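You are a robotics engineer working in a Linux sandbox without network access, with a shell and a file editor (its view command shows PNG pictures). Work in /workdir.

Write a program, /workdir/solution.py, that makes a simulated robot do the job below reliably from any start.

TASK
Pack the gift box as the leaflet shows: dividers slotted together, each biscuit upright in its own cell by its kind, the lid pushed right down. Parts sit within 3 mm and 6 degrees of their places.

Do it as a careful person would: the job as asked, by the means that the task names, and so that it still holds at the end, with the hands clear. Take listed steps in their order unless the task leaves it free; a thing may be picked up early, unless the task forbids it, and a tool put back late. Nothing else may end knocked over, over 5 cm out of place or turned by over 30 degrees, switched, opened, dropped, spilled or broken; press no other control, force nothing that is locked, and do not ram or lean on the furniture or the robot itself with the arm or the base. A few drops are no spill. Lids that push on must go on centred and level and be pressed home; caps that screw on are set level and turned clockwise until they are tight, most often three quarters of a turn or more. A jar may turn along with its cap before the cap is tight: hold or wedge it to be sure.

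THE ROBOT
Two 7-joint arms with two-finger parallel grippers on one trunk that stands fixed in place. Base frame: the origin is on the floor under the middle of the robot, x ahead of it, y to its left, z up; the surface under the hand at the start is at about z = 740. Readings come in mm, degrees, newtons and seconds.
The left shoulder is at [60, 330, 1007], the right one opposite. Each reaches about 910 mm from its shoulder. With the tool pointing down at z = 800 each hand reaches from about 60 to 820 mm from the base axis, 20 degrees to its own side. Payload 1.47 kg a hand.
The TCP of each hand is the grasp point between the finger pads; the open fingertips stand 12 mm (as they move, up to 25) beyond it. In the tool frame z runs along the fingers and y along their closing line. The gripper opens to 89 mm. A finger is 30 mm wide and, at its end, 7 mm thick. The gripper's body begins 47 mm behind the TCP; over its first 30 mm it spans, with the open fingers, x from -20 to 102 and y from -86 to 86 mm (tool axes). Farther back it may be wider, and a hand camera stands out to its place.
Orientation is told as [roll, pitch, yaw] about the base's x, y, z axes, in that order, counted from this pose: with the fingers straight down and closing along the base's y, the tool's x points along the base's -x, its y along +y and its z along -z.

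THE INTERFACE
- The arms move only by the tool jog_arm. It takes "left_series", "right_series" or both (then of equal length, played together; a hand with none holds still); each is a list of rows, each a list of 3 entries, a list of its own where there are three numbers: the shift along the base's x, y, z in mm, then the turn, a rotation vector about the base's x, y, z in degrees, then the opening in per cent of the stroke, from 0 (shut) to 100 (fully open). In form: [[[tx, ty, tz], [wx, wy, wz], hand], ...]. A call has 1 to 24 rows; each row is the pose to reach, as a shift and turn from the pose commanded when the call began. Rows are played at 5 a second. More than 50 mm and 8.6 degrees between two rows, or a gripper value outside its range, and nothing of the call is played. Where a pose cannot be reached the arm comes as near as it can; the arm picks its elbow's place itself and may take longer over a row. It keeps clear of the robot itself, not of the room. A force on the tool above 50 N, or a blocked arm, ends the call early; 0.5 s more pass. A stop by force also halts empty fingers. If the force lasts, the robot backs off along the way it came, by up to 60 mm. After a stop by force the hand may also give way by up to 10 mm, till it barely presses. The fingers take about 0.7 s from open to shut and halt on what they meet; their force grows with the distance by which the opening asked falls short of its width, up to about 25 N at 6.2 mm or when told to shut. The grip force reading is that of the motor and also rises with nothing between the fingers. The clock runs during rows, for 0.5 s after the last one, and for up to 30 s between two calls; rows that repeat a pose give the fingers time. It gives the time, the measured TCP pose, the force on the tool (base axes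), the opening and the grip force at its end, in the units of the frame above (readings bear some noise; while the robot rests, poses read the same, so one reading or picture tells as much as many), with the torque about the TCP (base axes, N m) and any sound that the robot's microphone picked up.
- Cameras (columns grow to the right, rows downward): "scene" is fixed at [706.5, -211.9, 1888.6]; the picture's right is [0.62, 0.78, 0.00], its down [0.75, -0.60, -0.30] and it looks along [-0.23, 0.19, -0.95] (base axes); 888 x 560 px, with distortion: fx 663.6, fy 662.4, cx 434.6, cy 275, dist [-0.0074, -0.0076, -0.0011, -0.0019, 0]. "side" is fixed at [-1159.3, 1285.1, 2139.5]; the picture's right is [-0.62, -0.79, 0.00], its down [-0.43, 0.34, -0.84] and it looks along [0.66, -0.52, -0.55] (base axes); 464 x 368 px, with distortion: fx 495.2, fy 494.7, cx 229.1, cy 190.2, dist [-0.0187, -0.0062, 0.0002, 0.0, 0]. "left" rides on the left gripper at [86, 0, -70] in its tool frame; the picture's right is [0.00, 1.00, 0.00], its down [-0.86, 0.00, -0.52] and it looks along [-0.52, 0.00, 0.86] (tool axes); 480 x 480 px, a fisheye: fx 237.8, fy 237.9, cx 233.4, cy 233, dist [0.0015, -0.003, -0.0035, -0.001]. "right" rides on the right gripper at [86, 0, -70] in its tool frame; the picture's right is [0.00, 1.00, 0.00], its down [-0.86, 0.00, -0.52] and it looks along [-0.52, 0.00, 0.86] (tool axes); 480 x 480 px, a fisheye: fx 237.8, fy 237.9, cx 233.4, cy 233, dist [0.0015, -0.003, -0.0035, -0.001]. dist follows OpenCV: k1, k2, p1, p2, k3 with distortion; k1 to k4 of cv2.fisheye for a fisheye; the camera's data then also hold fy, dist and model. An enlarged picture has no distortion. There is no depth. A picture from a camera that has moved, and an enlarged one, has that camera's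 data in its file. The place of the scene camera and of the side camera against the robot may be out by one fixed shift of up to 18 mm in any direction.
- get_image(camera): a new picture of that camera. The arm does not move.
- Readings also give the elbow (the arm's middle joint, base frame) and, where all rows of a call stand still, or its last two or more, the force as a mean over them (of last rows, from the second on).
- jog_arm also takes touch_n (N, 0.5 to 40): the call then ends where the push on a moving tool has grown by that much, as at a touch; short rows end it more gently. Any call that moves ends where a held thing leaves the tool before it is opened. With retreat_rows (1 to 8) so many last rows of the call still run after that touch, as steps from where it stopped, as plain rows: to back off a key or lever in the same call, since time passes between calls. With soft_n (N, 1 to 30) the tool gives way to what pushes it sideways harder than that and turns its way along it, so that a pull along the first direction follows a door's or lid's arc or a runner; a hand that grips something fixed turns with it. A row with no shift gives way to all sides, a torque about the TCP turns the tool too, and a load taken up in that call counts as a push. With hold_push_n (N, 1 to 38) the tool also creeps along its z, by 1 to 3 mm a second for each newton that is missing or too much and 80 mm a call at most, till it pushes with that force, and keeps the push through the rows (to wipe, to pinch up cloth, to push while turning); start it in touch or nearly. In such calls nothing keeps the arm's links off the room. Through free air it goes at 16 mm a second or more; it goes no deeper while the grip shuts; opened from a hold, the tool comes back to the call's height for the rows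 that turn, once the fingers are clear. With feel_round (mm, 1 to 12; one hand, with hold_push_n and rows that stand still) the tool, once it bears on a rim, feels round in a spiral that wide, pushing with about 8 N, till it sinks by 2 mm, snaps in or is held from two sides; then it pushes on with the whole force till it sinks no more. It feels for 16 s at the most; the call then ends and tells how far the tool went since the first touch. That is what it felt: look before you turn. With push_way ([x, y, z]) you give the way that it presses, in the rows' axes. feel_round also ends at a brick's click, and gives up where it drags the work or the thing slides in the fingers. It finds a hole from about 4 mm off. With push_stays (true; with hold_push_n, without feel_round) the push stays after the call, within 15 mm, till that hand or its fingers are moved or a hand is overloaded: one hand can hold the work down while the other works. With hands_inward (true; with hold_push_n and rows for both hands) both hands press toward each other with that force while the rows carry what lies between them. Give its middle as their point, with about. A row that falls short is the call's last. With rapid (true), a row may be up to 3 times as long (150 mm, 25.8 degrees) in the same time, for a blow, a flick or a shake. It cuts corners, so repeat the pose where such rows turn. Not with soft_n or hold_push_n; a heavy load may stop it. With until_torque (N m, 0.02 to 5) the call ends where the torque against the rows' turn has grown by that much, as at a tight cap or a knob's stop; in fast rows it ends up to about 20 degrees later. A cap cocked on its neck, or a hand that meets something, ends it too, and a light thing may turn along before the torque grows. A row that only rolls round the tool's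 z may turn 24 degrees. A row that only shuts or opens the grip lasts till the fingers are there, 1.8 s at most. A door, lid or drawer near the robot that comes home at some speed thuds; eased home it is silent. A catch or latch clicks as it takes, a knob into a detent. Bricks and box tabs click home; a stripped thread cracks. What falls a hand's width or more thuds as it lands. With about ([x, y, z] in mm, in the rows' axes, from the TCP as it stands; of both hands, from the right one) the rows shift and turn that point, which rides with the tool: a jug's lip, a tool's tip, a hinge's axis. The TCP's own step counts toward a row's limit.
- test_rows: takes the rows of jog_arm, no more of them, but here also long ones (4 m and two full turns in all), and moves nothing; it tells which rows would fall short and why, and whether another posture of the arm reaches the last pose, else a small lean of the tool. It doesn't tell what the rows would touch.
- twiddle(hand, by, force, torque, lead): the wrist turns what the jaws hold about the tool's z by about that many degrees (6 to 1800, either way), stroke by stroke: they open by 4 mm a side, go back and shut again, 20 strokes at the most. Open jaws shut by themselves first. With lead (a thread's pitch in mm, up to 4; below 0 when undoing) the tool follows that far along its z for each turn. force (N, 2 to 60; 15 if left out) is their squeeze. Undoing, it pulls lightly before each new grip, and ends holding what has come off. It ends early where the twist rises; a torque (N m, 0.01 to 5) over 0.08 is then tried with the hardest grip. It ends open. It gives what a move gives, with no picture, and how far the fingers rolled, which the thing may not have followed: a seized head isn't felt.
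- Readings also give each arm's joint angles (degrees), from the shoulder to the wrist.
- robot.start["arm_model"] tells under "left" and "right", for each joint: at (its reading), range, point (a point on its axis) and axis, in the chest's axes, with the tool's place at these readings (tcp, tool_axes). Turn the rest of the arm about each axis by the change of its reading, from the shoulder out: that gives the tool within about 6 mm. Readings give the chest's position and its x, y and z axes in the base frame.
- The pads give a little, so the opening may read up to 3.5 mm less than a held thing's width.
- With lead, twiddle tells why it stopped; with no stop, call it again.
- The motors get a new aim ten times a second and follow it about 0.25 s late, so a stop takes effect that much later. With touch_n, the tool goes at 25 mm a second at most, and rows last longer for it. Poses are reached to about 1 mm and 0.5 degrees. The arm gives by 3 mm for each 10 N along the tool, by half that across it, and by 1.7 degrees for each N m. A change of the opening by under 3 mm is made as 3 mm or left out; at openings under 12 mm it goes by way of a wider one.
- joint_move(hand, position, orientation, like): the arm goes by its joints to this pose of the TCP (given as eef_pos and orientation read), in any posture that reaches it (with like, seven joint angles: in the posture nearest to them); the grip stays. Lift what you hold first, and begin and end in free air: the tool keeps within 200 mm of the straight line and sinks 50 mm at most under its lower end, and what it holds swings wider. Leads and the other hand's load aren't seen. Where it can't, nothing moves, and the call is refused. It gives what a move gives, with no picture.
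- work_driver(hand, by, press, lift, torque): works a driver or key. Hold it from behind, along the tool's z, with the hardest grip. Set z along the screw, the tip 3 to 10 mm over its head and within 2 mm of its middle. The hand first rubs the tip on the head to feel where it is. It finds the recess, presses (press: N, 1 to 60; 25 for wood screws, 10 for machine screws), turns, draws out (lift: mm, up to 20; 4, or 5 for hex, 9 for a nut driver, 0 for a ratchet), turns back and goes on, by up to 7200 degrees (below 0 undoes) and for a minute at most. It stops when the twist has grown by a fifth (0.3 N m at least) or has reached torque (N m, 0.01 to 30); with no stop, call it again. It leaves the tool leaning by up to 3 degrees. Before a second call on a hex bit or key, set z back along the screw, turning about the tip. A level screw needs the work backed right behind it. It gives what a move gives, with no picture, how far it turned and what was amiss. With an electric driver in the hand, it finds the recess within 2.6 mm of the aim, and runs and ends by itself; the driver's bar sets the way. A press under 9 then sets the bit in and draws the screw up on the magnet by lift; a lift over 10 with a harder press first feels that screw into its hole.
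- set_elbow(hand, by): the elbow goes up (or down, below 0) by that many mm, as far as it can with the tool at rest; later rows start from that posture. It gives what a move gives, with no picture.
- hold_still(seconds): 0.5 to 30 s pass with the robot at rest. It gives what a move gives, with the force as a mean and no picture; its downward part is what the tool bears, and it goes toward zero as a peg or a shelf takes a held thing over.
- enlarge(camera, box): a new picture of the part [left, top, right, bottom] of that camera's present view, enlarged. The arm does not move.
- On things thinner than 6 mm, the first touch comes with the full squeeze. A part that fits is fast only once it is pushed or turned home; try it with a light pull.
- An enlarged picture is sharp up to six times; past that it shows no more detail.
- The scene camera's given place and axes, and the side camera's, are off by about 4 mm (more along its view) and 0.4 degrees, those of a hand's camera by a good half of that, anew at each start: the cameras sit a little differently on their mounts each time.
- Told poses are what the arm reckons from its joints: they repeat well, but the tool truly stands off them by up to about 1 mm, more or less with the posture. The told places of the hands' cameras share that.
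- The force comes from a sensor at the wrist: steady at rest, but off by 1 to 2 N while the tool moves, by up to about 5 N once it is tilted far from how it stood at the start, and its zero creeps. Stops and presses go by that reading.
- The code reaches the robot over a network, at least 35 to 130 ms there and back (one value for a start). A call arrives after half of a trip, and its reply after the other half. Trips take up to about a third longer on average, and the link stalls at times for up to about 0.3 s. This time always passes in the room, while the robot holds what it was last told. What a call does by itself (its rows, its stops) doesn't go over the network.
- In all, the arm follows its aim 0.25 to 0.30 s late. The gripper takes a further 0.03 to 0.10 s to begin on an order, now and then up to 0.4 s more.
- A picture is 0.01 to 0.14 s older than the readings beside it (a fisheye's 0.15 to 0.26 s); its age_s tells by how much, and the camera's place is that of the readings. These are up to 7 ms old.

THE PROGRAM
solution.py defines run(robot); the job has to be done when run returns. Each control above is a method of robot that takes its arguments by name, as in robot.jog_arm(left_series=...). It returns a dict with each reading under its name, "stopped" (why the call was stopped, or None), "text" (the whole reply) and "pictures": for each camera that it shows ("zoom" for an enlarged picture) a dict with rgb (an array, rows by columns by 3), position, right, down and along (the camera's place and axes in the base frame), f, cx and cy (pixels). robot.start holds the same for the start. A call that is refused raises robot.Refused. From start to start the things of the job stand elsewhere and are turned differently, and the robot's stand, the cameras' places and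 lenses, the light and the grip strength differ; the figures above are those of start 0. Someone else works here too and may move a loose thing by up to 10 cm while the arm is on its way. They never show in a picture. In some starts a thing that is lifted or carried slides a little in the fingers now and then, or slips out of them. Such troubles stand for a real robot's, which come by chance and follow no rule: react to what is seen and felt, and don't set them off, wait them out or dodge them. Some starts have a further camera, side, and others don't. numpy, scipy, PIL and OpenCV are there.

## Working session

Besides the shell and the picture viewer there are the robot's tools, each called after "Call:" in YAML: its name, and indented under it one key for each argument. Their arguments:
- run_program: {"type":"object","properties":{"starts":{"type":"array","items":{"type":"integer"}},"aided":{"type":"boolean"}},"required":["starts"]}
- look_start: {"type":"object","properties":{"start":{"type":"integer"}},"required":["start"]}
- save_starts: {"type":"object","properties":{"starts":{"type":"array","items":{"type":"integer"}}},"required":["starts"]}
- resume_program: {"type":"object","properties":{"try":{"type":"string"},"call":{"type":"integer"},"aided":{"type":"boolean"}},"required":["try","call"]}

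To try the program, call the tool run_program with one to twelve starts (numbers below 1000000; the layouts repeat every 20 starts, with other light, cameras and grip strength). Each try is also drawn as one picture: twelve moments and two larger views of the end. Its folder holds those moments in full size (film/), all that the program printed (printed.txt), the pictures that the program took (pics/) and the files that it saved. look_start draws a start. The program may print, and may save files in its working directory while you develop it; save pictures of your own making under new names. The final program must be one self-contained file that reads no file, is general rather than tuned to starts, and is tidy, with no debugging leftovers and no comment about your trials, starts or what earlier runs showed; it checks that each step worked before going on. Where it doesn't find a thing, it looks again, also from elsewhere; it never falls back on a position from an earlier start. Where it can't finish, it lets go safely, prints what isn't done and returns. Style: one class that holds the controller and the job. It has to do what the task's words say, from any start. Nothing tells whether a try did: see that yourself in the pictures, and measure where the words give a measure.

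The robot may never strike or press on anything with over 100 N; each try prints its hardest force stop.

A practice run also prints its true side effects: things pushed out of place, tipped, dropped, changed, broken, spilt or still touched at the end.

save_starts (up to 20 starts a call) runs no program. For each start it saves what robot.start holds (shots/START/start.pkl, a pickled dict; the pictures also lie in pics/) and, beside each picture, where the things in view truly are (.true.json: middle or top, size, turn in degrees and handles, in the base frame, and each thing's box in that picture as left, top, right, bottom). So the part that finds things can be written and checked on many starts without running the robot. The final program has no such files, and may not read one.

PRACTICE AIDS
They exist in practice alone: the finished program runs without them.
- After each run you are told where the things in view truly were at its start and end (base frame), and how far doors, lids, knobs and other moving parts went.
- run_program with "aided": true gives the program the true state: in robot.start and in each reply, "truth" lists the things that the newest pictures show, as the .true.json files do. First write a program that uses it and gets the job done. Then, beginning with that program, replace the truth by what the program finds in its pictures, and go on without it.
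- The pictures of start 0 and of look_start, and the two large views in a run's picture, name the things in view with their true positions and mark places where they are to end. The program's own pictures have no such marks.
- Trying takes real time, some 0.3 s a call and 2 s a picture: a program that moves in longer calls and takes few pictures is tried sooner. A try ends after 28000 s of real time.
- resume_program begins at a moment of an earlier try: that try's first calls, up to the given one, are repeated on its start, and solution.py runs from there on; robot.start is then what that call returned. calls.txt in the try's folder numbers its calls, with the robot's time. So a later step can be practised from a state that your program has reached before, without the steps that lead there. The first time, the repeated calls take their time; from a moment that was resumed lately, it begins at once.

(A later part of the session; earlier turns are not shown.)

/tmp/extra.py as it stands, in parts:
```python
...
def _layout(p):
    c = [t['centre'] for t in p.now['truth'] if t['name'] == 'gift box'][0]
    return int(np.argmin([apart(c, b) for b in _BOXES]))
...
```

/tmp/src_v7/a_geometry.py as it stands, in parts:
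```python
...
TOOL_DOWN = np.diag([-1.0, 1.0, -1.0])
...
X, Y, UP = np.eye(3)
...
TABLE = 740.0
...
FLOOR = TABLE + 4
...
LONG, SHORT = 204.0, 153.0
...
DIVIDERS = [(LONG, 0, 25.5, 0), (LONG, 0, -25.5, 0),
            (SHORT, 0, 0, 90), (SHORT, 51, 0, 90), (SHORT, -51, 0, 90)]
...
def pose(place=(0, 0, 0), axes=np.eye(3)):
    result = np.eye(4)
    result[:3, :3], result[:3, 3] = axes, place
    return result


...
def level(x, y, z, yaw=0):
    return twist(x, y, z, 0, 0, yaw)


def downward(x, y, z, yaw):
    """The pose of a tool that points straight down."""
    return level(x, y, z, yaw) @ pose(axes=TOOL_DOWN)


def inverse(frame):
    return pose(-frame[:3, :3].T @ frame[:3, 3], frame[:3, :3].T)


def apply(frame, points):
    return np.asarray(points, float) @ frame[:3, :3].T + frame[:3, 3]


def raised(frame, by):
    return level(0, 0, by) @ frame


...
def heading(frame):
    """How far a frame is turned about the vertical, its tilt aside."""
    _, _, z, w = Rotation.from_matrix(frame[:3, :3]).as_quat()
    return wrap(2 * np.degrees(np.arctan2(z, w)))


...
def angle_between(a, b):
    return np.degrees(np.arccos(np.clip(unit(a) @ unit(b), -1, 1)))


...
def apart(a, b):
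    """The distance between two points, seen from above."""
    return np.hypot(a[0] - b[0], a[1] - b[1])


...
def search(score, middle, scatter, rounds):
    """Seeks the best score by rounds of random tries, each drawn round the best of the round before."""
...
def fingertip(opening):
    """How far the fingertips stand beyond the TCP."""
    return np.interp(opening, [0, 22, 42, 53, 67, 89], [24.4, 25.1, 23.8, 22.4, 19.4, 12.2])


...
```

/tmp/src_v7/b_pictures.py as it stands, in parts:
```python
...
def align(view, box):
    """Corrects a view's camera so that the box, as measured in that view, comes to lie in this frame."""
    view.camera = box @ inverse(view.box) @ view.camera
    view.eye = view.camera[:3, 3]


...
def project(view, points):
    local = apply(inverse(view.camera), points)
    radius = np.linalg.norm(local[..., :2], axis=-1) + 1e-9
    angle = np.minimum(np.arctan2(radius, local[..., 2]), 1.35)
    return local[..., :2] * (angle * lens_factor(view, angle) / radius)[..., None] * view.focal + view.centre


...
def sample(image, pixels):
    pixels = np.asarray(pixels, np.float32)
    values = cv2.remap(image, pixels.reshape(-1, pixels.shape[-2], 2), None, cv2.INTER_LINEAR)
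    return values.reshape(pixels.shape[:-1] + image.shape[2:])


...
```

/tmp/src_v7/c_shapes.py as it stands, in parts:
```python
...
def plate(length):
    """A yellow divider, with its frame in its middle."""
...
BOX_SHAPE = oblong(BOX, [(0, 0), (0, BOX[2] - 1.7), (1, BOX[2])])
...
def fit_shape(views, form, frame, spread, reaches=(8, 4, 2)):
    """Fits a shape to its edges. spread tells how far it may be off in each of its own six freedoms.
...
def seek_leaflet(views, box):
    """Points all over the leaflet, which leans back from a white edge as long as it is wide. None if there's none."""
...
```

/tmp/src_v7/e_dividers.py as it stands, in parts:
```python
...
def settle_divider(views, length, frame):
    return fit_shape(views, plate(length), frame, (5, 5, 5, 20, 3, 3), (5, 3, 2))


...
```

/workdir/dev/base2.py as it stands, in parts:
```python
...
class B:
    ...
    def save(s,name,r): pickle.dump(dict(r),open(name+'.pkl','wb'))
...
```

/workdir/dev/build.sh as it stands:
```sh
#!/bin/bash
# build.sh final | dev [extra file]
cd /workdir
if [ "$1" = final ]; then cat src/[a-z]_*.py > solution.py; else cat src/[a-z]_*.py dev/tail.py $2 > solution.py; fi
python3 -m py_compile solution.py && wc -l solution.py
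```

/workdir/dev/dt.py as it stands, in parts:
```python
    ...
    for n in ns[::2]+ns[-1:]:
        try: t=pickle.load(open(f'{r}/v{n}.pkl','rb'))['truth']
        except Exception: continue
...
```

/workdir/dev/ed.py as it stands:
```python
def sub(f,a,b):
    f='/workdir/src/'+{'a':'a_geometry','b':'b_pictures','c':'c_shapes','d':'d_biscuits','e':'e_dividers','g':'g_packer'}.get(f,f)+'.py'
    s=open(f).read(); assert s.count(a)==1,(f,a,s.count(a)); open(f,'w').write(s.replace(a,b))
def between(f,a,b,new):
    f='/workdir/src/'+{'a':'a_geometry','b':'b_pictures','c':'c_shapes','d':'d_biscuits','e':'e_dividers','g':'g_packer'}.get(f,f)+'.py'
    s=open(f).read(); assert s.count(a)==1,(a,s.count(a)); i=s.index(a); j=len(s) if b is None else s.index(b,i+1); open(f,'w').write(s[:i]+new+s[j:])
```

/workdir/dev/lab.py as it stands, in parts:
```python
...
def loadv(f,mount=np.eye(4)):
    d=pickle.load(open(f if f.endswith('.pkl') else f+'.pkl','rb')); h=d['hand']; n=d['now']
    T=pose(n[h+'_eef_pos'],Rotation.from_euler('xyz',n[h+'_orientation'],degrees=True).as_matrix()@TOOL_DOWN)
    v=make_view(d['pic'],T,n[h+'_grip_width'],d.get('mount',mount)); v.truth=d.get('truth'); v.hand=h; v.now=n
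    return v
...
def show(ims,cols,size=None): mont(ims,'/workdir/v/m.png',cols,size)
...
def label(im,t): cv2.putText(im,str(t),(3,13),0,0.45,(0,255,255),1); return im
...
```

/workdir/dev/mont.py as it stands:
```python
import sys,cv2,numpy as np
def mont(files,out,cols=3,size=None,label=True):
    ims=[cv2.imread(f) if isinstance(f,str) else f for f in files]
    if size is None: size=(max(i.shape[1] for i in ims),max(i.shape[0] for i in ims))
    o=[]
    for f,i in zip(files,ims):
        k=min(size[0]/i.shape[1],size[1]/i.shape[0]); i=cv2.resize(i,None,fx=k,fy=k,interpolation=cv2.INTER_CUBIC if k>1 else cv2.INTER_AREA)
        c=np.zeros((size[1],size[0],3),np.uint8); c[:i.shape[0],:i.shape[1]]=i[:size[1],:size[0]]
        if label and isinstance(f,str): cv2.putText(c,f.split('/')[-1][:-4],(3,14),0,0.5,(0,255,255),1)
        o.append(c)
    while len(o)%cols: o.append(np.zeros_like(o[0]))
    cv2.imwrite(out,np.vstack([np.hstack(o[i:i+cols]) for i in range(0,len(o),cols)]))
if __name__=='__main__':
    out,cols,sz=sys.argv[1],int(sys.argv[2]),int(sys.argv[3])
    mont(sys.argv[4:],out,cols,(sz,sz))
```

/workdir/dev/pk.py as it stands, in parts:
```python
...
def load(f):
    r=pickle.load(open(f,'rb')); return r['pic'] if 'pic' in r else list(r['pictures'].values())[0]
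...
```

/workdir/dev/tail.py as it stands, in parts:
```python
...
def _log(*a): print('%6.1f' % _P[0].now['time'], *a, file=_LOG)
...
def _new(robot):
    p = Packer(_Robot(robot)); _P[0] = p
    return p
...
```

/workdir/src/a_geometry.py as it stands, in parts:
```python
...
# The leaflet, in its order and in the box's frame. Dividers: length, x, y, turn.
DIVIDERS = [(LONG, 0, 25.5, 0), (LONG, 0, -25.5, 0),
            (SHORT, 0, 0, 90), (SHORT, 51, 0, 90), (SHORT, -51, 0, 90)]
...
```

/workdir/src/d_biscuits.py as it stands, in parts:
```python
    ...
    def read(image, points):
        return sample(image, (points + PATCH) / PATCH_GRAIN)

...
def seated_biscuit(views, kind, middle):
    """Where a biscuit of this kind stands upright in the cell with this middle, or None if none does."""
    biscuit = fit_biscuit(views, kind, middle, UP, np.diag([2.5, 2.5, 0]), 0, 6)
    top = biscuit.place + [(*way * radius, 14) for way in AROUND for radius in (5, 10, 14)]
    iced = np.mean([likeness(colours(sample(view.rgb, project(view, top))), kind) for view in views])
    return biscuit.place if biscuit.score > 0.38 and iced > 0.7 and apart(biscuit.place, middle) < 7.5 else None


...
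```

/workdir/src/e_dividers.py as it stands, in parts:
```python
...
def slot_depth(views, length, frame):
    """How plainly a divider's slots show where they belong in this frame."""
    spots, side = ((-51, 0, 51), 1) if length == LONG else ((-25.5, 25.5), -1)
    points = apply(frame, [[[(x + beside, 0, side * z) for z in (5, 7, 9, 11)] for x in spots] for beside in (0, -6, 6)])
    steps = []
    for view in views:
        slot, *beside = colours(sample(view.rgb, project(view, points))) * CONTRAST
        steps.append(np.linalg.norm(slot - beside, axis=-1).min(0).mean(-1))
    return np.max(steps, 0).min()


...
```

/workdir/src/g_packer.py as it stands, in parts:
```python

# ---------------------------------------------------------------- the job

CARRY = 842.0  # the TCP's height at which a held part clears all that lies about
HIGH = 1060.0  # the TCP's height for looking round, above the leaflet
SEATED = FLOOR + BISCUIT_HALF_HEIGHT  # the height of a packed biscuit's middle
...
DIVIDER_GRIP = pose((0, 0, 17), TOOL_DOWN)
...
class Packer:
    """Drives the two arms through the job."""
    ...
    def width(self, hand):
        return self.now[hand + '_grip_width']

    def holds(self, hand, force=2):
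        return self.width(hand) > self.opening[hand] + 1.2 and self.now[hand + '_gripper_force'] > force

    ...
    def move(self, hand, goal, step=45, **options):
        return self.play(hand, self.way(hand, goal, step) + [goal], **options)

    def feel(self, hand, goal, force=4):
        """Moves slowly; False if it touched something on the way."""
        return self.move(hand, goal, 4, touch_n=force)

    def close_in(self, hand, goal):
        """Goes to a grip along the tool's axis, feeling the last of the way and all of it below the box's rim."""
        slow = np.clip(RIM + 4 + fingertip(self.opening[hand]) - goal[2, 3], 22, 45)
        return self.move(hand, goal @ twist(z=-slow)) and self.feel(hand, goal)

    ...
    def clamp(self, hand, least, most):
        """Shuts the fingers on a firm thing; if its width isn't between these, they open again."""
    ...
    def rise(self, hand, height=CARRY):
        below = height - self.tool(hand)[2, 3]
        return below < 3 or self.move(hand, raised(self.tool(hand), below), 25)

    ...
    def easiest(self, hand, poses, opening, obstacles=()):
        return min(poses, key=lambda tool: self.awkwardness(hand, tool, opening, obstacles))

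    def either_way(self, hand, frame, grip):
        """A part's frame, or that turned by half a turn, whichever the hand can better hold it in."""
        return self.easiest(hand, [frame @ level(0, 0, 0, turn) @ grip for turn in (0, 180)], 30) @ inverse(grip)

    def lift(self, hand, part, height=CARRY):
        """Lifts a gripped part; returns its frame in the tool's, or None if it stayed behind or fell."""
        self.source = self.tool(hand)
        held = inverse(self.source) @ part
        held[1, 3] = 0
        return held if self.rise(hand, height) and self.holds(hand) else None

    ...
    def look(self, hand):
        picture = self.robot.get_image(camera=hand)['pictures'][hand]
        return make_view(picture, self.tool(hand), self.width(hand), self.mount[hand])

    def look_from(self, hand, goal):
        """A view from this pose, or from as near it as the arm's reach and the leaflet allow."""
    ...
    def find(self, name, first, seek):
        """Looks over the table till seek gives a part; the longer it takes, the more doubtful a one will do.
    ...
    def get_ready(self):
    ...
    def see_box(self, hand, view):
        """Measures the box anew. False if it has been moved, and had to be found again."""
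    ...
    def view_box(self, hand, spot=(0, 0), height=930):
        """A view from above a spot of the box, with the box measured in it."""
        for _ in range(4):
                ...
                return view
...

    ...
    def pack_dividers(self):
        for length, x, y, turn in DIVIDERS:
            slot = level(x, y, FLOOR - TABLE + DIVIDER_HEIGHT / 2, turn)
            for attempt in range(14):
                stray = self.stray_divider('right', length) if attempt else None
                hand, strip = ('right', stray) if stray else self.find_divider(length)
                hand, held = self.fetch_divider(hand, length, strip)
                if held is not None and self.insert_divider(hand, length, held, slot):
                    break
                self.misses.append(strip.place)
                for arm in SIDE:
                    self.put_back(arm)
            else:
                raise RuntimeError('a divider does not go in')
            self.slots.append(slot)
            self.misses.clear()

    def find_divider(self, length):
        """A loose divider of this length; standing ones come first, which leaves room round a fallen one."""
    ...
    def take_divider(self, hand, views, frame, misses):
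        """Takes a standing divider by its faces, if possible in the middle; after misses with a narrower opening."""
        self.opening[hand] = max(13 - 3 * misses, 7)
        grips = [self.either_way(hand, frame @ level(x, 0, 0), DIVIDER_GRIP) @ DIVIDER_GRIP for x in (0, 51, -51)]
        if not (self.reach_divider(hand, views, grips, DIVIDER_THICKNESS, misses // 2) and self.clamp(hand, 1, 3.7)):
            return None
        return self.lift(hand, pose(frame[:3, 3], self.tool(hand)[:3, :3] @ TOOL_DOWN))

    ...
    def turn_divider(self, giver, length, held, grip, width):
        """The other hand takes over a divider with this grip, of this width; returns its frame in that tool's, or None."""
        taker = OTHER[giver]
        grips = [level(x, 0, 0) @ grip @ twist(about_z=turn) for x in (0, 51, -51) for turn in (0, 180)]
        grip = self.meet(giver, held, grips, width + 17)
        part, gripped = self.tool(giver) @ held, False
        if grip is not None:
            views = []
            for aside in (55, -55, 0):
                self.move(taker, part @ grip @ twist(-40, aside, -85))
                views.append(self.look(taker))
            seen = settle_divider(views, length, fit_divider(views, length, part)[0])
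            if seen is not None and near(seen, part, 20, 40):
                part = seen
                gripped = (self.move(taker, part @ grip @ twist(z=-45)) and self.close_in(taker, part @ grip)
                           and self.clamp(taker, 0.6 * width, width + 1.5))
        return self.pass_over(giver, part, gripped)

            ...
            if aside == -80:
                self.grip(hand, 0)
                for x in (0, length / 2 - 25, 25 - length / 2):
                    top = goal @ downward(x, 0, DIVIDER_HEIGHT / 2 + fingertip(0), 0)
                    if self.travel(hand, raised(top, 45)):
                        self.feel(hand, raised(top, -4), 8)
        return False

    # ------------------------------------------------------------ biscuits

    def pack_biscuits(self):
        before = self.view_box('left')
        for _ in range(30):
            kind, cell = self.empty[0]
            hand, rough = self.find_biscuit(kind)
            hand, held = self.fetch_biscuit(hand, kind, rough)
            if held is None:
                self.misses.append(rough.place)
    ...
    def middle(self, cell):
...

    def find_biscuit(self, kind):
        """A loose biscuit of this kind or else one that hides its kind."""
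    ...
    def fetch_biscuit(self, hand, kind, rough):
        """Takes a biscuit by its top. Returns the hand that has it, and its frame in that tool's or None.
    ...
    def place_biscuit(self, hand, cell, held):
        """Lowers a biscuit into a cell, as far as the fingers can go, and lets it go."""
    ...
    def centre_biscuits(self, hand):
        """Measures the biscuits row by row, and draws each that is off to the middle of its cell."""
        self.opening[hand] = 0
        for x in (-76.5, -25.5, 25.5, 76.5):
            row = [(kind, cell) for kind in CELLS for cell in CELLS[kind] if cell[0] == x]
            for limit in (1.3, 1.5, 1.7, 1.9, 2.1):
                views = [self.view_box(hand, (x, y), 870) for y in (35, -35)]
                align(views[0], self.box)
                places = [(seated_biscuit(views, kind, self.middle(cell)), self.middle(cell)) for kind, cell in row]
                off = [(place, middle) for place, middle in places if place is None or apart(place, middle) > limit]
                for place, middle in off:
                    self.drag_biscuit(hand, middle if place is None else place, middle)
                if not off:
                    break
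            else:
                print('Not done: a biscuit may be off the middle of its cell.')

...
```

```bash
cd /workdir; cat > dev/dt3.py <<'E'
exec(open('/workdir/dev/lab.py').read())
import os,re
rows={0:[],51:[],-51:[]}
for r in sorted(sum([glob.glob('/workdir/runs/%s_*'%a) for a in sys.argv[1:]],[])):
    if not os.path.exists(r+'/log.txt'): continue
    L_=open(r+'/log.txt').read().split('\n')
    for i,l in enumerate(L_):
        m=re.search(r'> check_divider (\w+) 153.00 T\((\S+) (\S+)',l)
        if not m: continue
        X0=round(float(m[2])); 
        pre=[re.search(r'look v(\d+)',x) for x in L_[max(i-14,0):i]]; pre=[x for x in pre if x]
        post=[re.search(r'look v(\d+)',x) for x in L_[i:i+6]]; post=[x for x in post if x]
        call=[re.search(r'call \d+ \w+ \[(.*?)\] \[(.*?)\] F \[(.*?)\]',x) for x in L_[i-4:i]]; call=[x for x in call if x]
        if not(pre and post and call): continue
        A=pickle.load(open(f'{r}/v{pre[-1][1]}.pkl','rb')); D=pickle.load(open(f'{r}/v{post[0][1]}.pkl','rb'))
        def st(d):
            t=d['truth']; b=[x for x in t if x['name']=='gift box'][0]; B=level(*b['centre'][:2],740,heading(d['box']))
            P=[(x['name'][0],*apply(inverse(B),x['centre'])[:2],x['tilt']) for x in t if 'divider' in x['name'] and apart(x['centre'],b['centre'])<60 and x['centre'][2]<758]
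            return B,P
        try:
            B,P=st(D); B0,P0=st(A)
            s=min([p for p in P if p[0]=='s'],key=lambda p:abs(p[1]-X0)); lo=[p for p in P if p[0]=='l']; lo0=[p for p in P0 if p[0]=='l']
            tool=apply(inverse(B),np.array(call[-1][1].split(','),float)); F=B[:3,:3].T@np.array(call[-1][3].split(','),float)
            rows[X0].append([s[1]-X0,np.mean([p[1] for p in lo0]),np.mean([p[1] for p in lo]),tool[0]-X0,abs(lo[0][2]-lo[1][2]),F[0],s[3],apply(inverse(B0),B[:3,3])[0]])
        except Exception as e: pass
for k,v in rows.items():
    v=np.array(v); print(k,len(v),'short, long before, long after, tool, long spacing, Fx, tilt, box shift\n mean',v.mean(0),'\n sd',v.std(0))
E
python3 dev/dt3.py 022 023 024 027 029
```

```text
0 50 short, long before, long after, tool, long spacing, Fx, tilt, box shift
 mean [ 0.12  0.11  0.01  0.05 51.94 -0.03  0.    0.  ] 
 sd [0.79 0.35 0.59 0.83 0.45 0.41 0.   0.17]
51 50 short, long before, long after, tool, long spacing, Fx, tilt, box shift
 mean [ 0.22  0.02 -0.65  0.23 52.02 -0.23  0.   -0.06] 
 sd [0.56 0.59 0.49 0.77 0.39 0.57 0.   0.35]
-51 47 short, long before, long after, tool, long spacing, Fx, tilt, box shift
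 mean [ 0.07 -0.61  0.7  -0.01 52.03  0.02  0.   -0.04] 
 sd [0.64 0.56 0.53 0.67 0.28 0.42 0.   0.43]
```

```bash
cd /workdir; python3 - <<'E'
import json,glob
for f in glob.glob('/workdir/shots/0/pics/*.true.json')+glob.glob('/workdir/start0/pics/*.json'):
    d=json.load(open(f)); print(f,list(d.keys()), {k for t in d.get('things',[]) for k in t})
E
cat > dev/sl.py <<'E'
exec(open('/workdir/dev/lab.py').read())
import os,re
# mean face of the dividers, from the close views with the fitted frame
acc={204:[],153:[]}
for r in sorted(glob.glob('/workdir/runs/02[479]_*')):
    seen=set()
    for l in open(r+'/log.txt'):
        m=re.search(r'size_up_divider \[v(\d+) v(\d+) v(\d+)\] (\S+) T.*= T\((\S+) (\S+) (\S+)\|(\S+) t(\S+)\)',l)
        if not m or float(m[9])>6: continue
        n=round(float(m[4]))
        if len(acc[n])>=70: continue
        views=[loadv(f'{r}/v{m[k]}') for k in (1,2,3)]
        f=settle_divider(views,n,level(*[float(m[k]) for k in (5,6,7,8)]))
        if f is None: continue
        x,z=np.meshgrid(np.arange(-110,110.01,0.1),np.arange(16,-16,-0.1))
        for v in views[:2]:
            side=np.sign(apply(inverse(f),v.eye)[1])
            P=apply(f,np.dstack([x,0*x+side*1.3,z])); acc[n].append(sample(v.rgb,project(v,P)))
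ims=[]
for n in acc:
    a=np.median(acc[n],0); np.save(f'/tmp/face{n}.npy',a); print(n,len(acc[n]))
    ims.append(np.clip(a[:,:,::-1]*1.3,0,255).astype(np.uint8))
cv2.imwrite('/workdir/v/m.png',cv2.resize(np.vstack(ims),None,fx=0.85,fy=0.85))
E
python3 dev/sl.py
```

```text
/workdir/shots/0/pics/000_side.true.json ['time_s', 'things'] {'box', 'name', 'centre', 'foot_top_z', 'tilt', 'yaw', 'size'}
/workdir/shots/0/pics/000_scene.true.json ['time_s', 'things'] {'box', 'name', 'centre', 'foot_top_z', 'tilt', 'yaw', 'size'}
/workdir/shots/0/pics/000_right.true.json ['time_s', 'things'] {'box', 'name', 'centre', 'foot_top_z', 'tilt', 'yaw', 'size'}
/workdir/shots/0/pics/000_left.true.json ['time_s', 'things'] {'box', 'name', 'centre', 'foot_top_z', 'tilt', 'yaw', 'size'}
/workdir/start0/pics/000_left.json ['position', 'right', 'down', 'along', 'f', 'cx', 'cy', 'fy', 'dist', 'model', 'age_s'] set()
/workdir/start0/pics/000_scene.json ['position', 'right', 'down', 'along', 'f', 'cx', 'cy', 'fy', 'dist', 'model', 'age_s'] set()
/workdir/start0/pics/000_side.json ['position', 'right', 'down', 'along', 'f', 'cx', 'cy', 'fy', 'dist', 'model', 'age_s'] set()
/workdir/start0/pics/000_right.json ['position', 'right', 'down', 'along', 'f', 'cx', 'cy', 'fy', 'dist', 'model', 'age_s'] set()
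204 70
153 70
```

View /workdir/v/m.png

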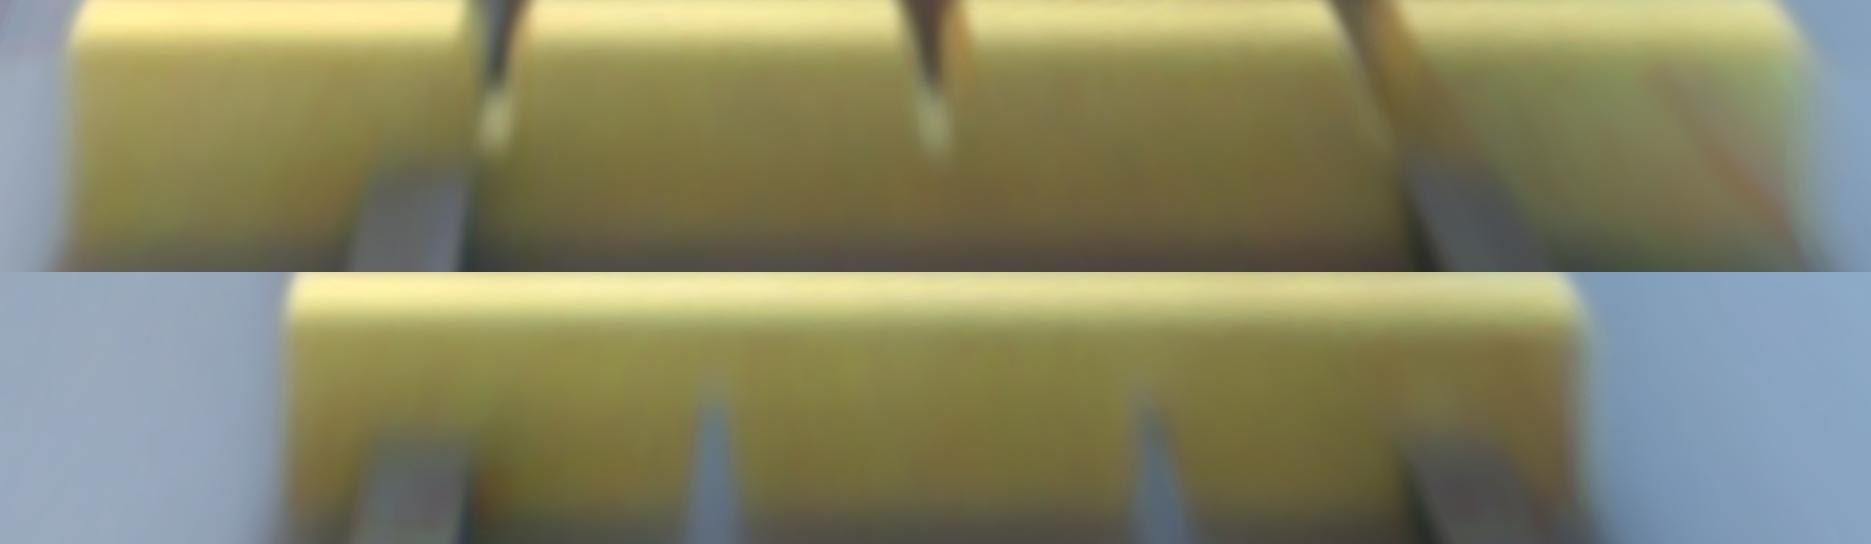

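```bash
cd /workdir; grep -n "51\|25\.5\|76\.5" src/*.py | cut -c1-170; python3 - <<'E'
exec(open('dev/ed.py').read())
between('a',"DIVIDERS = [","\n\n# ------",'''DIVIDERS = [(LONG, 0, 26, 0), (LONG, 0, -26, 0), (SHORT, 0, 0, 90), (SHORT, 52, 0, 90), (SHORT, -52, 0, 90)]
CELLS = {'chocolate': [(78, 52), (78, -52), (-78, 52), (-78, -52)],
         'vanilla': [(78, 0), (-78, 0), (26, 52), (-26, -52)],
         'pistachio': [(-26, 52), (26, -52), (26, 0), (-26, 0)]}
''')
sub('e',"((-51, 0, 51), 1) if length == LONG else ((-25.5, 25.5), -1)","((-52, 0, 52), 1) if length == LONG else ((-26, 26), -1)")
sub('g',"DIVIDER_GRIP for x in (0, 51, -51)]","DIVIDER_GRIP for x in (0, 52, -52)]")
sub('g',"for x in (0, 51, -51) for turn","for x in (0, 52, -52) for turn")
sub('g',"for x in (-76.5, -25.5, 25.5, 76.5):","for x in (-78, -26, 26, 78):")
E
cat > dev/dt4.py <<'E'
exec(open('/workdir/dev/lab.py').read())
import os,re
# lean of the packed short dividers as measured, against the truth
out=[]
for r in sorted(sum([glob.glob('/workdir/runs/%s_*'%a) for a in sys.argv[1:]],[])):
    if not os.path.exists(r+'/log.txt'): continue
    s=open(r+'/log.txt').read(); i=s.find('> pack_biscuits')
    if i<0: continue
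    n=int(re.search(r'look v(\d+)',s[i:])[1]); vs=[loadv(f'{r}/v{k}') for k in (n-1,n)]
    box=pickle.load(open(f'{r}/v{n}.pkl','rb'))['box']
    for v in vs: v.box=fit_shape([v],BOX_SHAPE,box,(10,10,0,0,0,5))
    if any(v.box is None for v in vs): continue
    box=vs[1].box; align(vs[0],box); t=vs[1].truth; line=''
    for x in (-52,0,52):
        g=box@level(x,0,16,90); tt=min([d for d in t if 'short' in d['name']],key=lambda d:apart(d['centre'],g[:3,3]))
        fs=[fit_shape(w,plate(SHORT),g,(0,2,0,10,0,1),(4,3,2)) for w in ([vs[0]],[vs[1]],vs)]
        th=[np.nan if f is None else np.degrees(np.arcsin((inverse(box)@f)[0,2])) for f in fs]
        line+=' | %d: %5.1f %5.1f %5.1f'%(tt['tilt'],*th); out.append([tt['tilt'],*th])
    print(r[14:].ljust(13),apply(inverse(box),vs[0].eye).round(),line)
E
python3 dev/dt4.py 024 027 029
```

```text
src/a_geometry.py:38:DIVIDERS = [(LONG, 0, 25.5, 0), (LONG, 0, -25.5, 0),
src/a_geometry.py:39:            (SHORT, 0, 0, 90), (SHORT, 51, 0, 90), (SHORT, -51, 0, 90)]
src/a_geometry.py:40:CELLS = {'chocolate': [(76.5, 51), (76.5, -51), (-76.5, 51), (-76.5, -51)],
src/a_geometry.py:41:         'vanilla': [(76.5, 0), (-76.5, 0), (25.5, 51), (-25.5, -51)],
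src/a_geometry.py:42:         'pistachio': [(-25.5, 51), (25.5, -51), (25.5, 0), (-25.5, 0)]}
src/e_dividers.py:72:    spots, side = ((-51, 0, 51), 1) if length == LONG else ((-25.5, 25.5), -1)
src/g_packer.py:15:LID_GRIP = pose((0, 0, 51), TOOL_DOWN)
src/g_packer.py:420:        grips = [self.either_way(hand, frame @ level(x, 0, 0), DIVIDER_GRIP) @ DIVIDER_GRIP for x in (0, 51, -51)]
src/g_packer.py:446:        grips = [level(x, 0, 0) @ grip @ twist(about_z=turn) for x in (0, 51, -51) for turn in (0, 180)]
src/g_packer.py:699:        for x in (-76.5, -25.5, 25.5, 76.5):
024_start120  [ 28.  55. 167.]  | 0:   0.6   2.5   2.6 | 0:  -3.5  -4.3  -5.2 | 7:   5.4   6.1   5.7
024_start121  [ 27.  54. 170.]  | 0:  -0.1   0.9   0.6 | 0:   0.3  -3.3  -3.9 | 0:   1.4   0.6   0.2
024_start122  [-132.  -60.  167.]  | 0:  -0.2  -0.9  -0.4 | 0:  -0.4  -2.4  -2.6 | 4:   1.6   5.0   4.9
024_start123  [-121.  -52.  167.]  | 0:   0.0   4.5   0.2 | 5:   3.7  -0.4   5.4 | 4:   3.4   4.9   5.6
024_start124  [ 29.  57. 169.]  | 0:   1.1   2.3   2.2 | 0:   0.2  -3.1  -3.2 | 4:   4.0   3.1   3.3
024_start126  [-134.   57.  168.]  | 0:  -0.0  -0.6  -0.5 | 0:  -0.4  -1.9  -1.7 | 2:   4.0   2.8   2.8
024_start128  [ 29.  55. 170.]  | 0:   0.4   2.4   1.9 | 0:   0.1  -4.4  -4.5 | 4:   4.0   4.5   4.1
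024_start130  [ 27.  57. 167.]  | 0:   0.5   0.0   0.3 | 0:   0.6  -2.6  -2.6 | 7:   5.9   6.9   6.2
024_start132  [-129.  -59.  170.]  | 0:  -0.6   0.2  -0.3 | 1:  -0.2   2.8   2.0 | 7:   4.6   6.6   6.6
024_start136  [-129.  -55.  171.]  | 0:  -0.0  -0.0  -0.1 | 6:   6.0   4.9   5.1 | 6:   4.7   6.4   6.4
024_start137  [ 31.  52. 163.]  | 0:   0.2  -0.6  -0.3 | 0:  -0.9   2.1  -2.5 | 4:   3.5   4.2   4.0
027_start145  [ 27.  57. 166.]  | 0:  -0.1   2.5   1.5 | 3:   2.9  -3.1  -3.9 | 7:   6.6   6.7   6.6
027_start147  [ 30.  57. 169.]  | 0:   0.8   9.3   0.5 | 9:  10.1   2.1  10.5 | 9:   8.3   9.2   9.1
027_start149  [ 30.  51. 163.]  | 0:   0.3   2.9   2.8 | 0:  -0.5  -3.0  -3.0 | 7:   6.6   6.9   6.7
027_start150  [ 29.  57. 170.]  | 0:   0.5   2.6   2.0 | 0:  -0.3  -3.0  -3.0 | 7:   6.1   6.9   6.3
027_start151  [ 28.  56. 170.]  | 0:   1.4   2.0   2.2 | 0:  -0.6  -3.6  -3.8 | 3:   2.5   3.5   2.9
027_start152  [-128.  -59.  169.]  | 0:  -0.4  -0.8  -0.5 | 0:  -0.8  -2.9   1.8 | 6:   2.9   6.5   6.4
027_start158  [ 30.  55. 167.]  | 0:  -0.2   1.9   1.5 | 0:  -0.0  -4.8  -5.1 | 4:   3.9   4.5   3.9
027_start159  [ 30.  54. 167.]  | 0:  -0.1   0.3  -0.6 | 0:  -4.1   3.0  -2.1 | 3:   nan   3.1   3.4
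029_start142  [-130.  -57.  169.]  | 0:  -0.1  -0.5  -0.2 | 4:   2.7   4.5   4.0 | 4:   2.4   4.3   4.3
029_start147  [ 30.  56. 170.]  | 0:   0.5   8.9   0.7 | 0:  -4.2   1.9   0.5 | 6:   5.8   6.5   6.4
029_start149  [-132.  -51.  164.]  | 0:  -0.6   0.1  -0.5 | 2:   1.2  -3.0  -2.6 | 4:   2.1   4.0   4.2
029_start152  [-130.  -58.  169.]  | 0:   0.1   6.0  -0.1 | 2:   0.3  -0.2   2.6 | 5:   3.8   6.0   5.7
029_start153  [-126.  -54.  165.]  | 0:   0.4   0.1   0.1 | 6:   5.9   5.4   5.3 | 8:   6.1   8.1   8.4
029_start154  [-132.  -53.  163.]  | 0:  -0.4  -0.4  -0.5 | 3:   2.3   2.7   2.8 | 7:   5.0   6.2   6.4
029_start155  [ 29.  55. 167.]  | 0:   0.6   2.2   2.2 | 1:   nan  -4.1  -4.2 | 8:   7.1   8.1   7.5
029_start160  [ 28.  58. 172.]  | 0:   0.5   0.3   0.7 | 3:   nan  -4.7  -5.2 | 6:   6.4   5.9   6.1
029_start161  [ 29.  56. 172.]  | 0:   0.5   1.5   1.5 | 2:   2.3   1.7   2.5 | 7:   6.7   5.5   6.4
029_start163  [-125.  -52.  166.]  | 0:  -0.7  -0.3  -0.6 | 0:  -0.9  -1.4  -1.3 | 8:   6.3   8.2   8.0
029_start164  [ 29.  55. 163.]  | 0:   0.9   3.0   2.6 | 1:   0.8  -3.2  -3.0 | 0:  -8.3   0.6   0.6
029_start168  [ 30.  59. 166.]  | 0:   0.5   2.2   1.1 | 0:   0.1  -3.9  -2.7 | 0:   1.2   1.4   1.3
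```

```bash
cd /workdir; python3 - <<'E'
exec(open('dev/ed.py').read())
sub('g',"""            self.slots.append(slot)
            self.misses.clear()
""","""            self.slots.append(slot)
            self.misses.clear()
        self.straighten_dividers('right')
""")
sub('g',"""    # ------------------------------------------------------------ biscuits
""",'''    def straighten_dividers(self, hand):
        """Measures how the short dividers lean in their slots, and sets each that does upright between the fingers."""
        self.opening[hand] = 16
        for limit in (2.5, 3, 3.5, 4, 4.5, 5):
            views = [self.view_box(hand, (x, 0), 850) for x in (125, -125)]
            align(views[0], self.box)
            frames = [fit_shape(views, plate(SHORT), self.box @ slot, (0, 2, 0, 10, 0, 1), (4, 3, 2)) for slot in self.slots[2:]]
            leaning = [inverse(self.box) @ level(*frame[:3, 3], heading(frame)) for frame in frames
                       if frame is not None and angle_between(frame[:3, 2], UP) > limit]
            if not leaning:
                return
            for slot in leaning:
                grip = inverse(self.box) @ self.either_way(hand, self.box @ slot, DIVIDER_GRIP) @ DIVIDER_GRIP
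                if self.see_box(hand, self.look_from(hand, raised(self.box @ grip, 58))) and self.close_in(hand, self.box @ grip):
                    self.clamp(hand, 1, 3.7)
                    self.grip(hand, 16)
        print('Not done: a divider may lean in its slots.')

    # ------------------------------------------------------------ biscuits
''')
E
cat dev/lf2.py | head -30; ls shots | tr '\n' ' '; ls shots/0/pics
```

```text
exec(open('/workdir/dev/lab.py').read())
import os
src=open('/workdir/src/c_shapes.py').read().replace('    return sheet.reshape','    print(round(best,2),end=" ")\n    return sheet.reshape'); exec(src)
ims=[]
for r in sorted(glob.glob('/workdir/runs/02[347]_*'),key=lambda r:int(r.split('start')[1])%20):
    d=pickle.load(open(r+'/v3.pkl','rb')); box=d['box']
    views=[loadv(f'{r}/v{n}') for n in (1,2)]
    paper=False; im=0
    for k,view in enumerate(views):
        points, colour, seen = plan(view, TABLE + 1, box[:3, 3], 560, 3)
        wood = np.median(colour[seen & within(box, BOX, points, 60) & ~within(box, BOX, points, 20)], 0)
        white = colour[..., 0] - wood[0] - 0.6 * (colour[..., 1] - wood[1])
        p=(seen & (white > 0.55) & (np.abs(colour[..., 2]) < 0.2))
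        im=im+p[...,None]*np.array([(0,0,255),(0,255,0)][k])+seen[...,None]*np.array((60,0,0))
    im=np.uint8(im.clip(0,255)).copy()
    Lf=seek_leaflet(views,box)
    q=lambda p: tuple(np.int32((p[:2]-points[0,0,:2])/3))
    if Lf is not None: cv2.line(im,q(Lf[0]),q(Lf[35]),(255,255,255),2)
    ims.append(label(im[20:-20,180:].copy(),r.split('start')[1]))
show(ims,10)
0 1 10 11 12 13 14 15 16 17 18 19 2 3 4 5 6 7 8 9 000_left.json
000_left.png
000_left.true.json
000_right.json
000_right.png
000_right.true.json
000_scene.json
000_scene.png
000_scene.true.json
000_side.json
000_side.png
000_side.true.json
```

```bash
cd /workdir; cat > /tmp/t.py <<'E'
exec(open('/workdir/dev/lab.py').read())
import json,os
ims={}
for r in sorted(glob.glob('/workdir/runs/02[3479]_*')):
    k=int(r.split('start')[1])%20
    if k in ims: continue
    box=pickle.load(open(r+'/v3.pkl','rb'))['box']; Lf=seek_leaflet([loadv(f'{r}/v{n}') for n in (1,2)],box)
    if Lf is None: continue
    o,a,b=Lf[0],Lf[35]-Lf[0],Lf[-36]-Lf[0]
    u,w=np.meshgrid(np.linspace(1.03,-.03,480),np.linspace(0.95,-0.03,300)); P=o+u[...,None]*a+w[...,None]*b
    c=pickle.load(open(f'/workdir/shots/{k}/start.pkl','rb'))['pictures']['scene']
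    q=(P-c['position'])@np.column_stack([c['right'],c['down'],c['along']]); uv=q[...,:2]/q[...,2:]*c['f']+[c['cx'],c['cy']]
    ims[k]=label(np.uint8(sample(np.float32(c['rgb']),uv)[:,:,::-1].clip(0,255)).copy(),k)
print(sorted(ims)); show([ims[k] for k in sorted(ims)],4)
E
python3 /tmp/t.py
```

```text
[0, 1, 2, 3, 4, 5, 6, 7, 8, 9, 10, 11, 12, 13, 14, 15, 16, 17, 18, 19]
```

View /workdir/v/m.png

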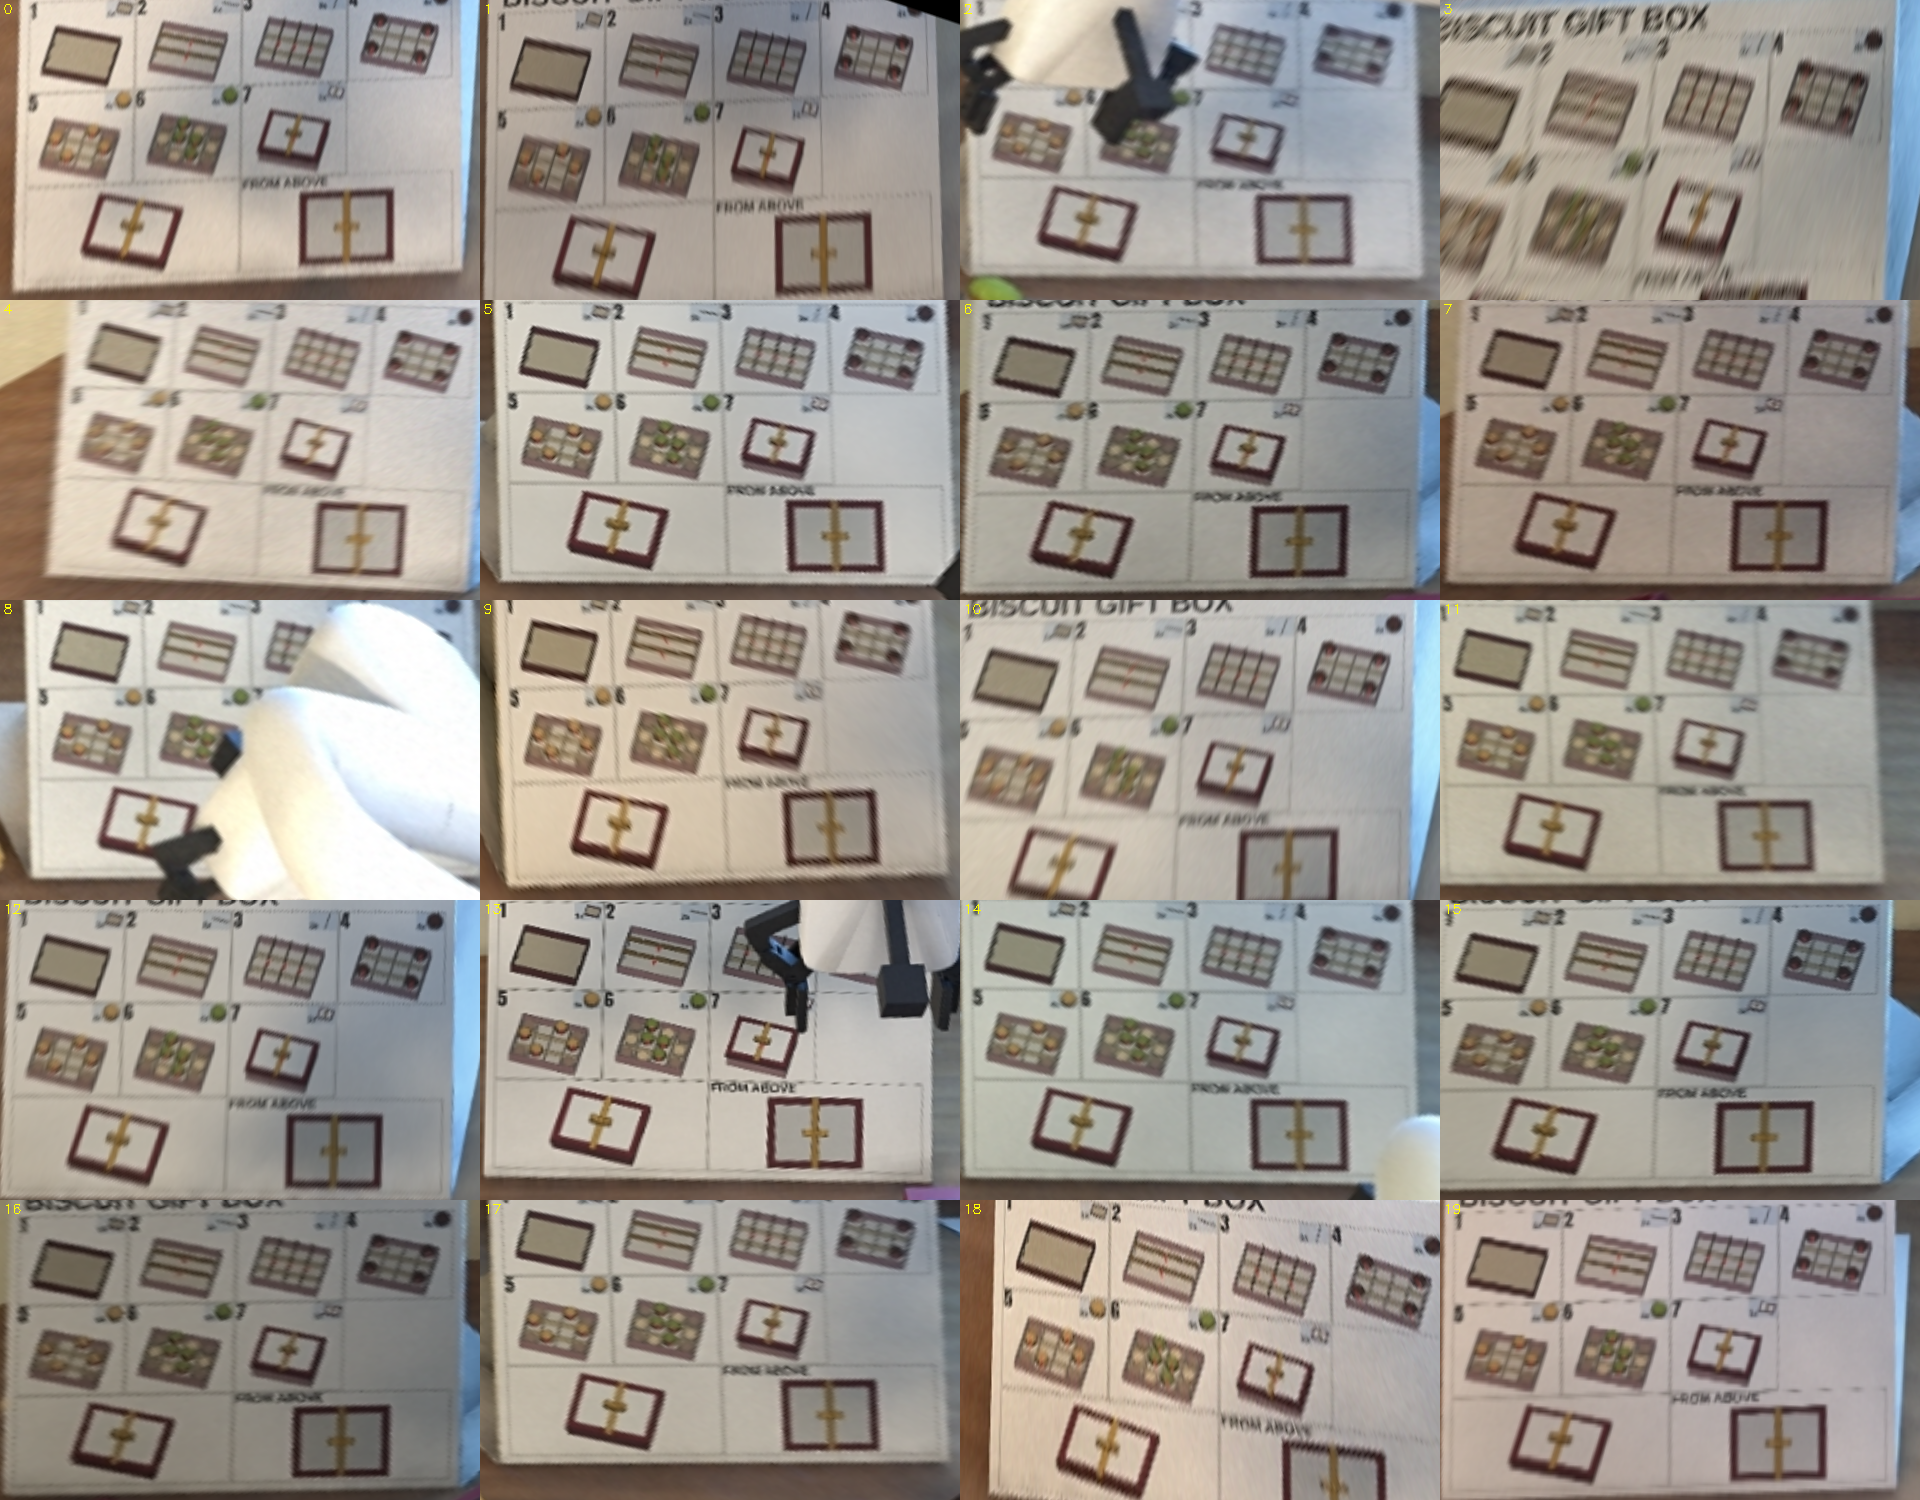

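```bash
cd /workdir; cat > dev/x_cap.py <<'E'


_CAP = [1500]
_play0 = Packer.play
def _play_capped(s, *a, **k):
    if s.now['time'] > _CAP[0]:
        _CAP[0] = 1e9; _log('ERROR time cap'); raise RuntimeError('time cap')
    return _play0(s, *a, **k)
Packer.play = _play_capped
E
cat > dev/p_wedge.py <<'E'
def run(robot):
    p = _new(robot); n = _layout(p); _log('LAYOUT', n); _CAP[0] = 560
    if n % 2: DIVIDERS[4] = (SHORT, -50.3, 0, 90); DIVIDERS[3] = (SHORT, 51, 0, 90)
    try:
        p.get_ready(); p.pack_dividers()
        cell = [(26, 0), (26, 52), (78, 0)][n % 3]; hand = 'left'
        p.view_box(hand)
        held = None
        while held is None:
            _, rough = p.find_biscuit('vanilla'); _, held = p.fetch_biscuit(hand, 'vanilla', rough)
            if held is None: p.misses.append(rough.place)
        variants = [(46, 3), (34, 6), (34, 12), (32, 10), (36, 8)]
        for k in range(5):
            opening, force = variants[(k + n) % 5]
            if held is not None: p.place_biscuit(hand, cell, held)
            p.opening[hand] = opening
            views = [p.view_box(hand, (cell[0], y), 870) for y in (35, -35)]; align(views[0], p.box)
            place = seated_biscuit(views, 'vanilla', p.middle(cell))
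            if place is None: _log('WEDGE no biscuit'); break
            q = apply(inverse(p.box), place); at_end = abs(cell[0]) > 60
            spot = (q[0], cell[1]) if at_end else (cell[0], q[1])
            rel = p.easiest(hand, [p.box @ downward(*spot, FLOOR - TABLE + 19 + fingertip(opening), t) for t in ((0, 180) if at_end else (90, 270))], 50)
            rel = inverse(p.box) @ rel
            p.see_box(hand, p.look_from(hand, raised(p.box @ rel, 50))); grip = p.box @ rel
            p.move(hand, raised(grip, 16)); p.feel(hand, grip, force)
            z = p.tool(hand)[2, 3] - fingertip(p.width(hand)) - FLOOR; w0 = p.width(hand); f0 = p.now['left_gripper_force']; fz = p.now['left_force'][2]
            if opening > 40: p.move(hand, raised(p.tool(hand), 0.3))
            for o in ([38, 35, 32, 29] if opening > 40 else opening - np.array([3.1, 6.2])):
                p.grip(hand, o)
                if p.holds(hand, 7): break
            w1 = p.width(hand); f1 = p.now['left_gripper_force']
            p.source = p.tool(hand); p.move(hand, raised(p.tool(hand), 30), 6); a = p.holds(hand)
            held = p.lift(hand, pose(apply(p.tool(hand), (0, 0, 0)) - UP * (p.source[2, 3] - SEATED), p.tool(hand)[:3, :3] @ TOOL_DOWN)) if a else None
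            v = p.look(hand)
            _log('WEDGE', cell, opening, force, 'tips %.1f Fz %.1f w %.1f f %.1f -> w %.1f f %.1f' % (z, fz, w0, f0, w1, f1), a, held is not None, p.width(hand), [t['tilt'] for t in p.robot.pic['truth'] if 'divider' in t['name']])
            if held is None: p.grip(hand, 47); p.rise(hand)
    except Exception: _log(_tb.format_exc())
E
cat dev/x_drops.py dev/x_cap.py dev/p_wedge.py > /tmp/extra.py; dev/build.sh dev /tmp/extra.py
```

```text
1676 solution.py
```

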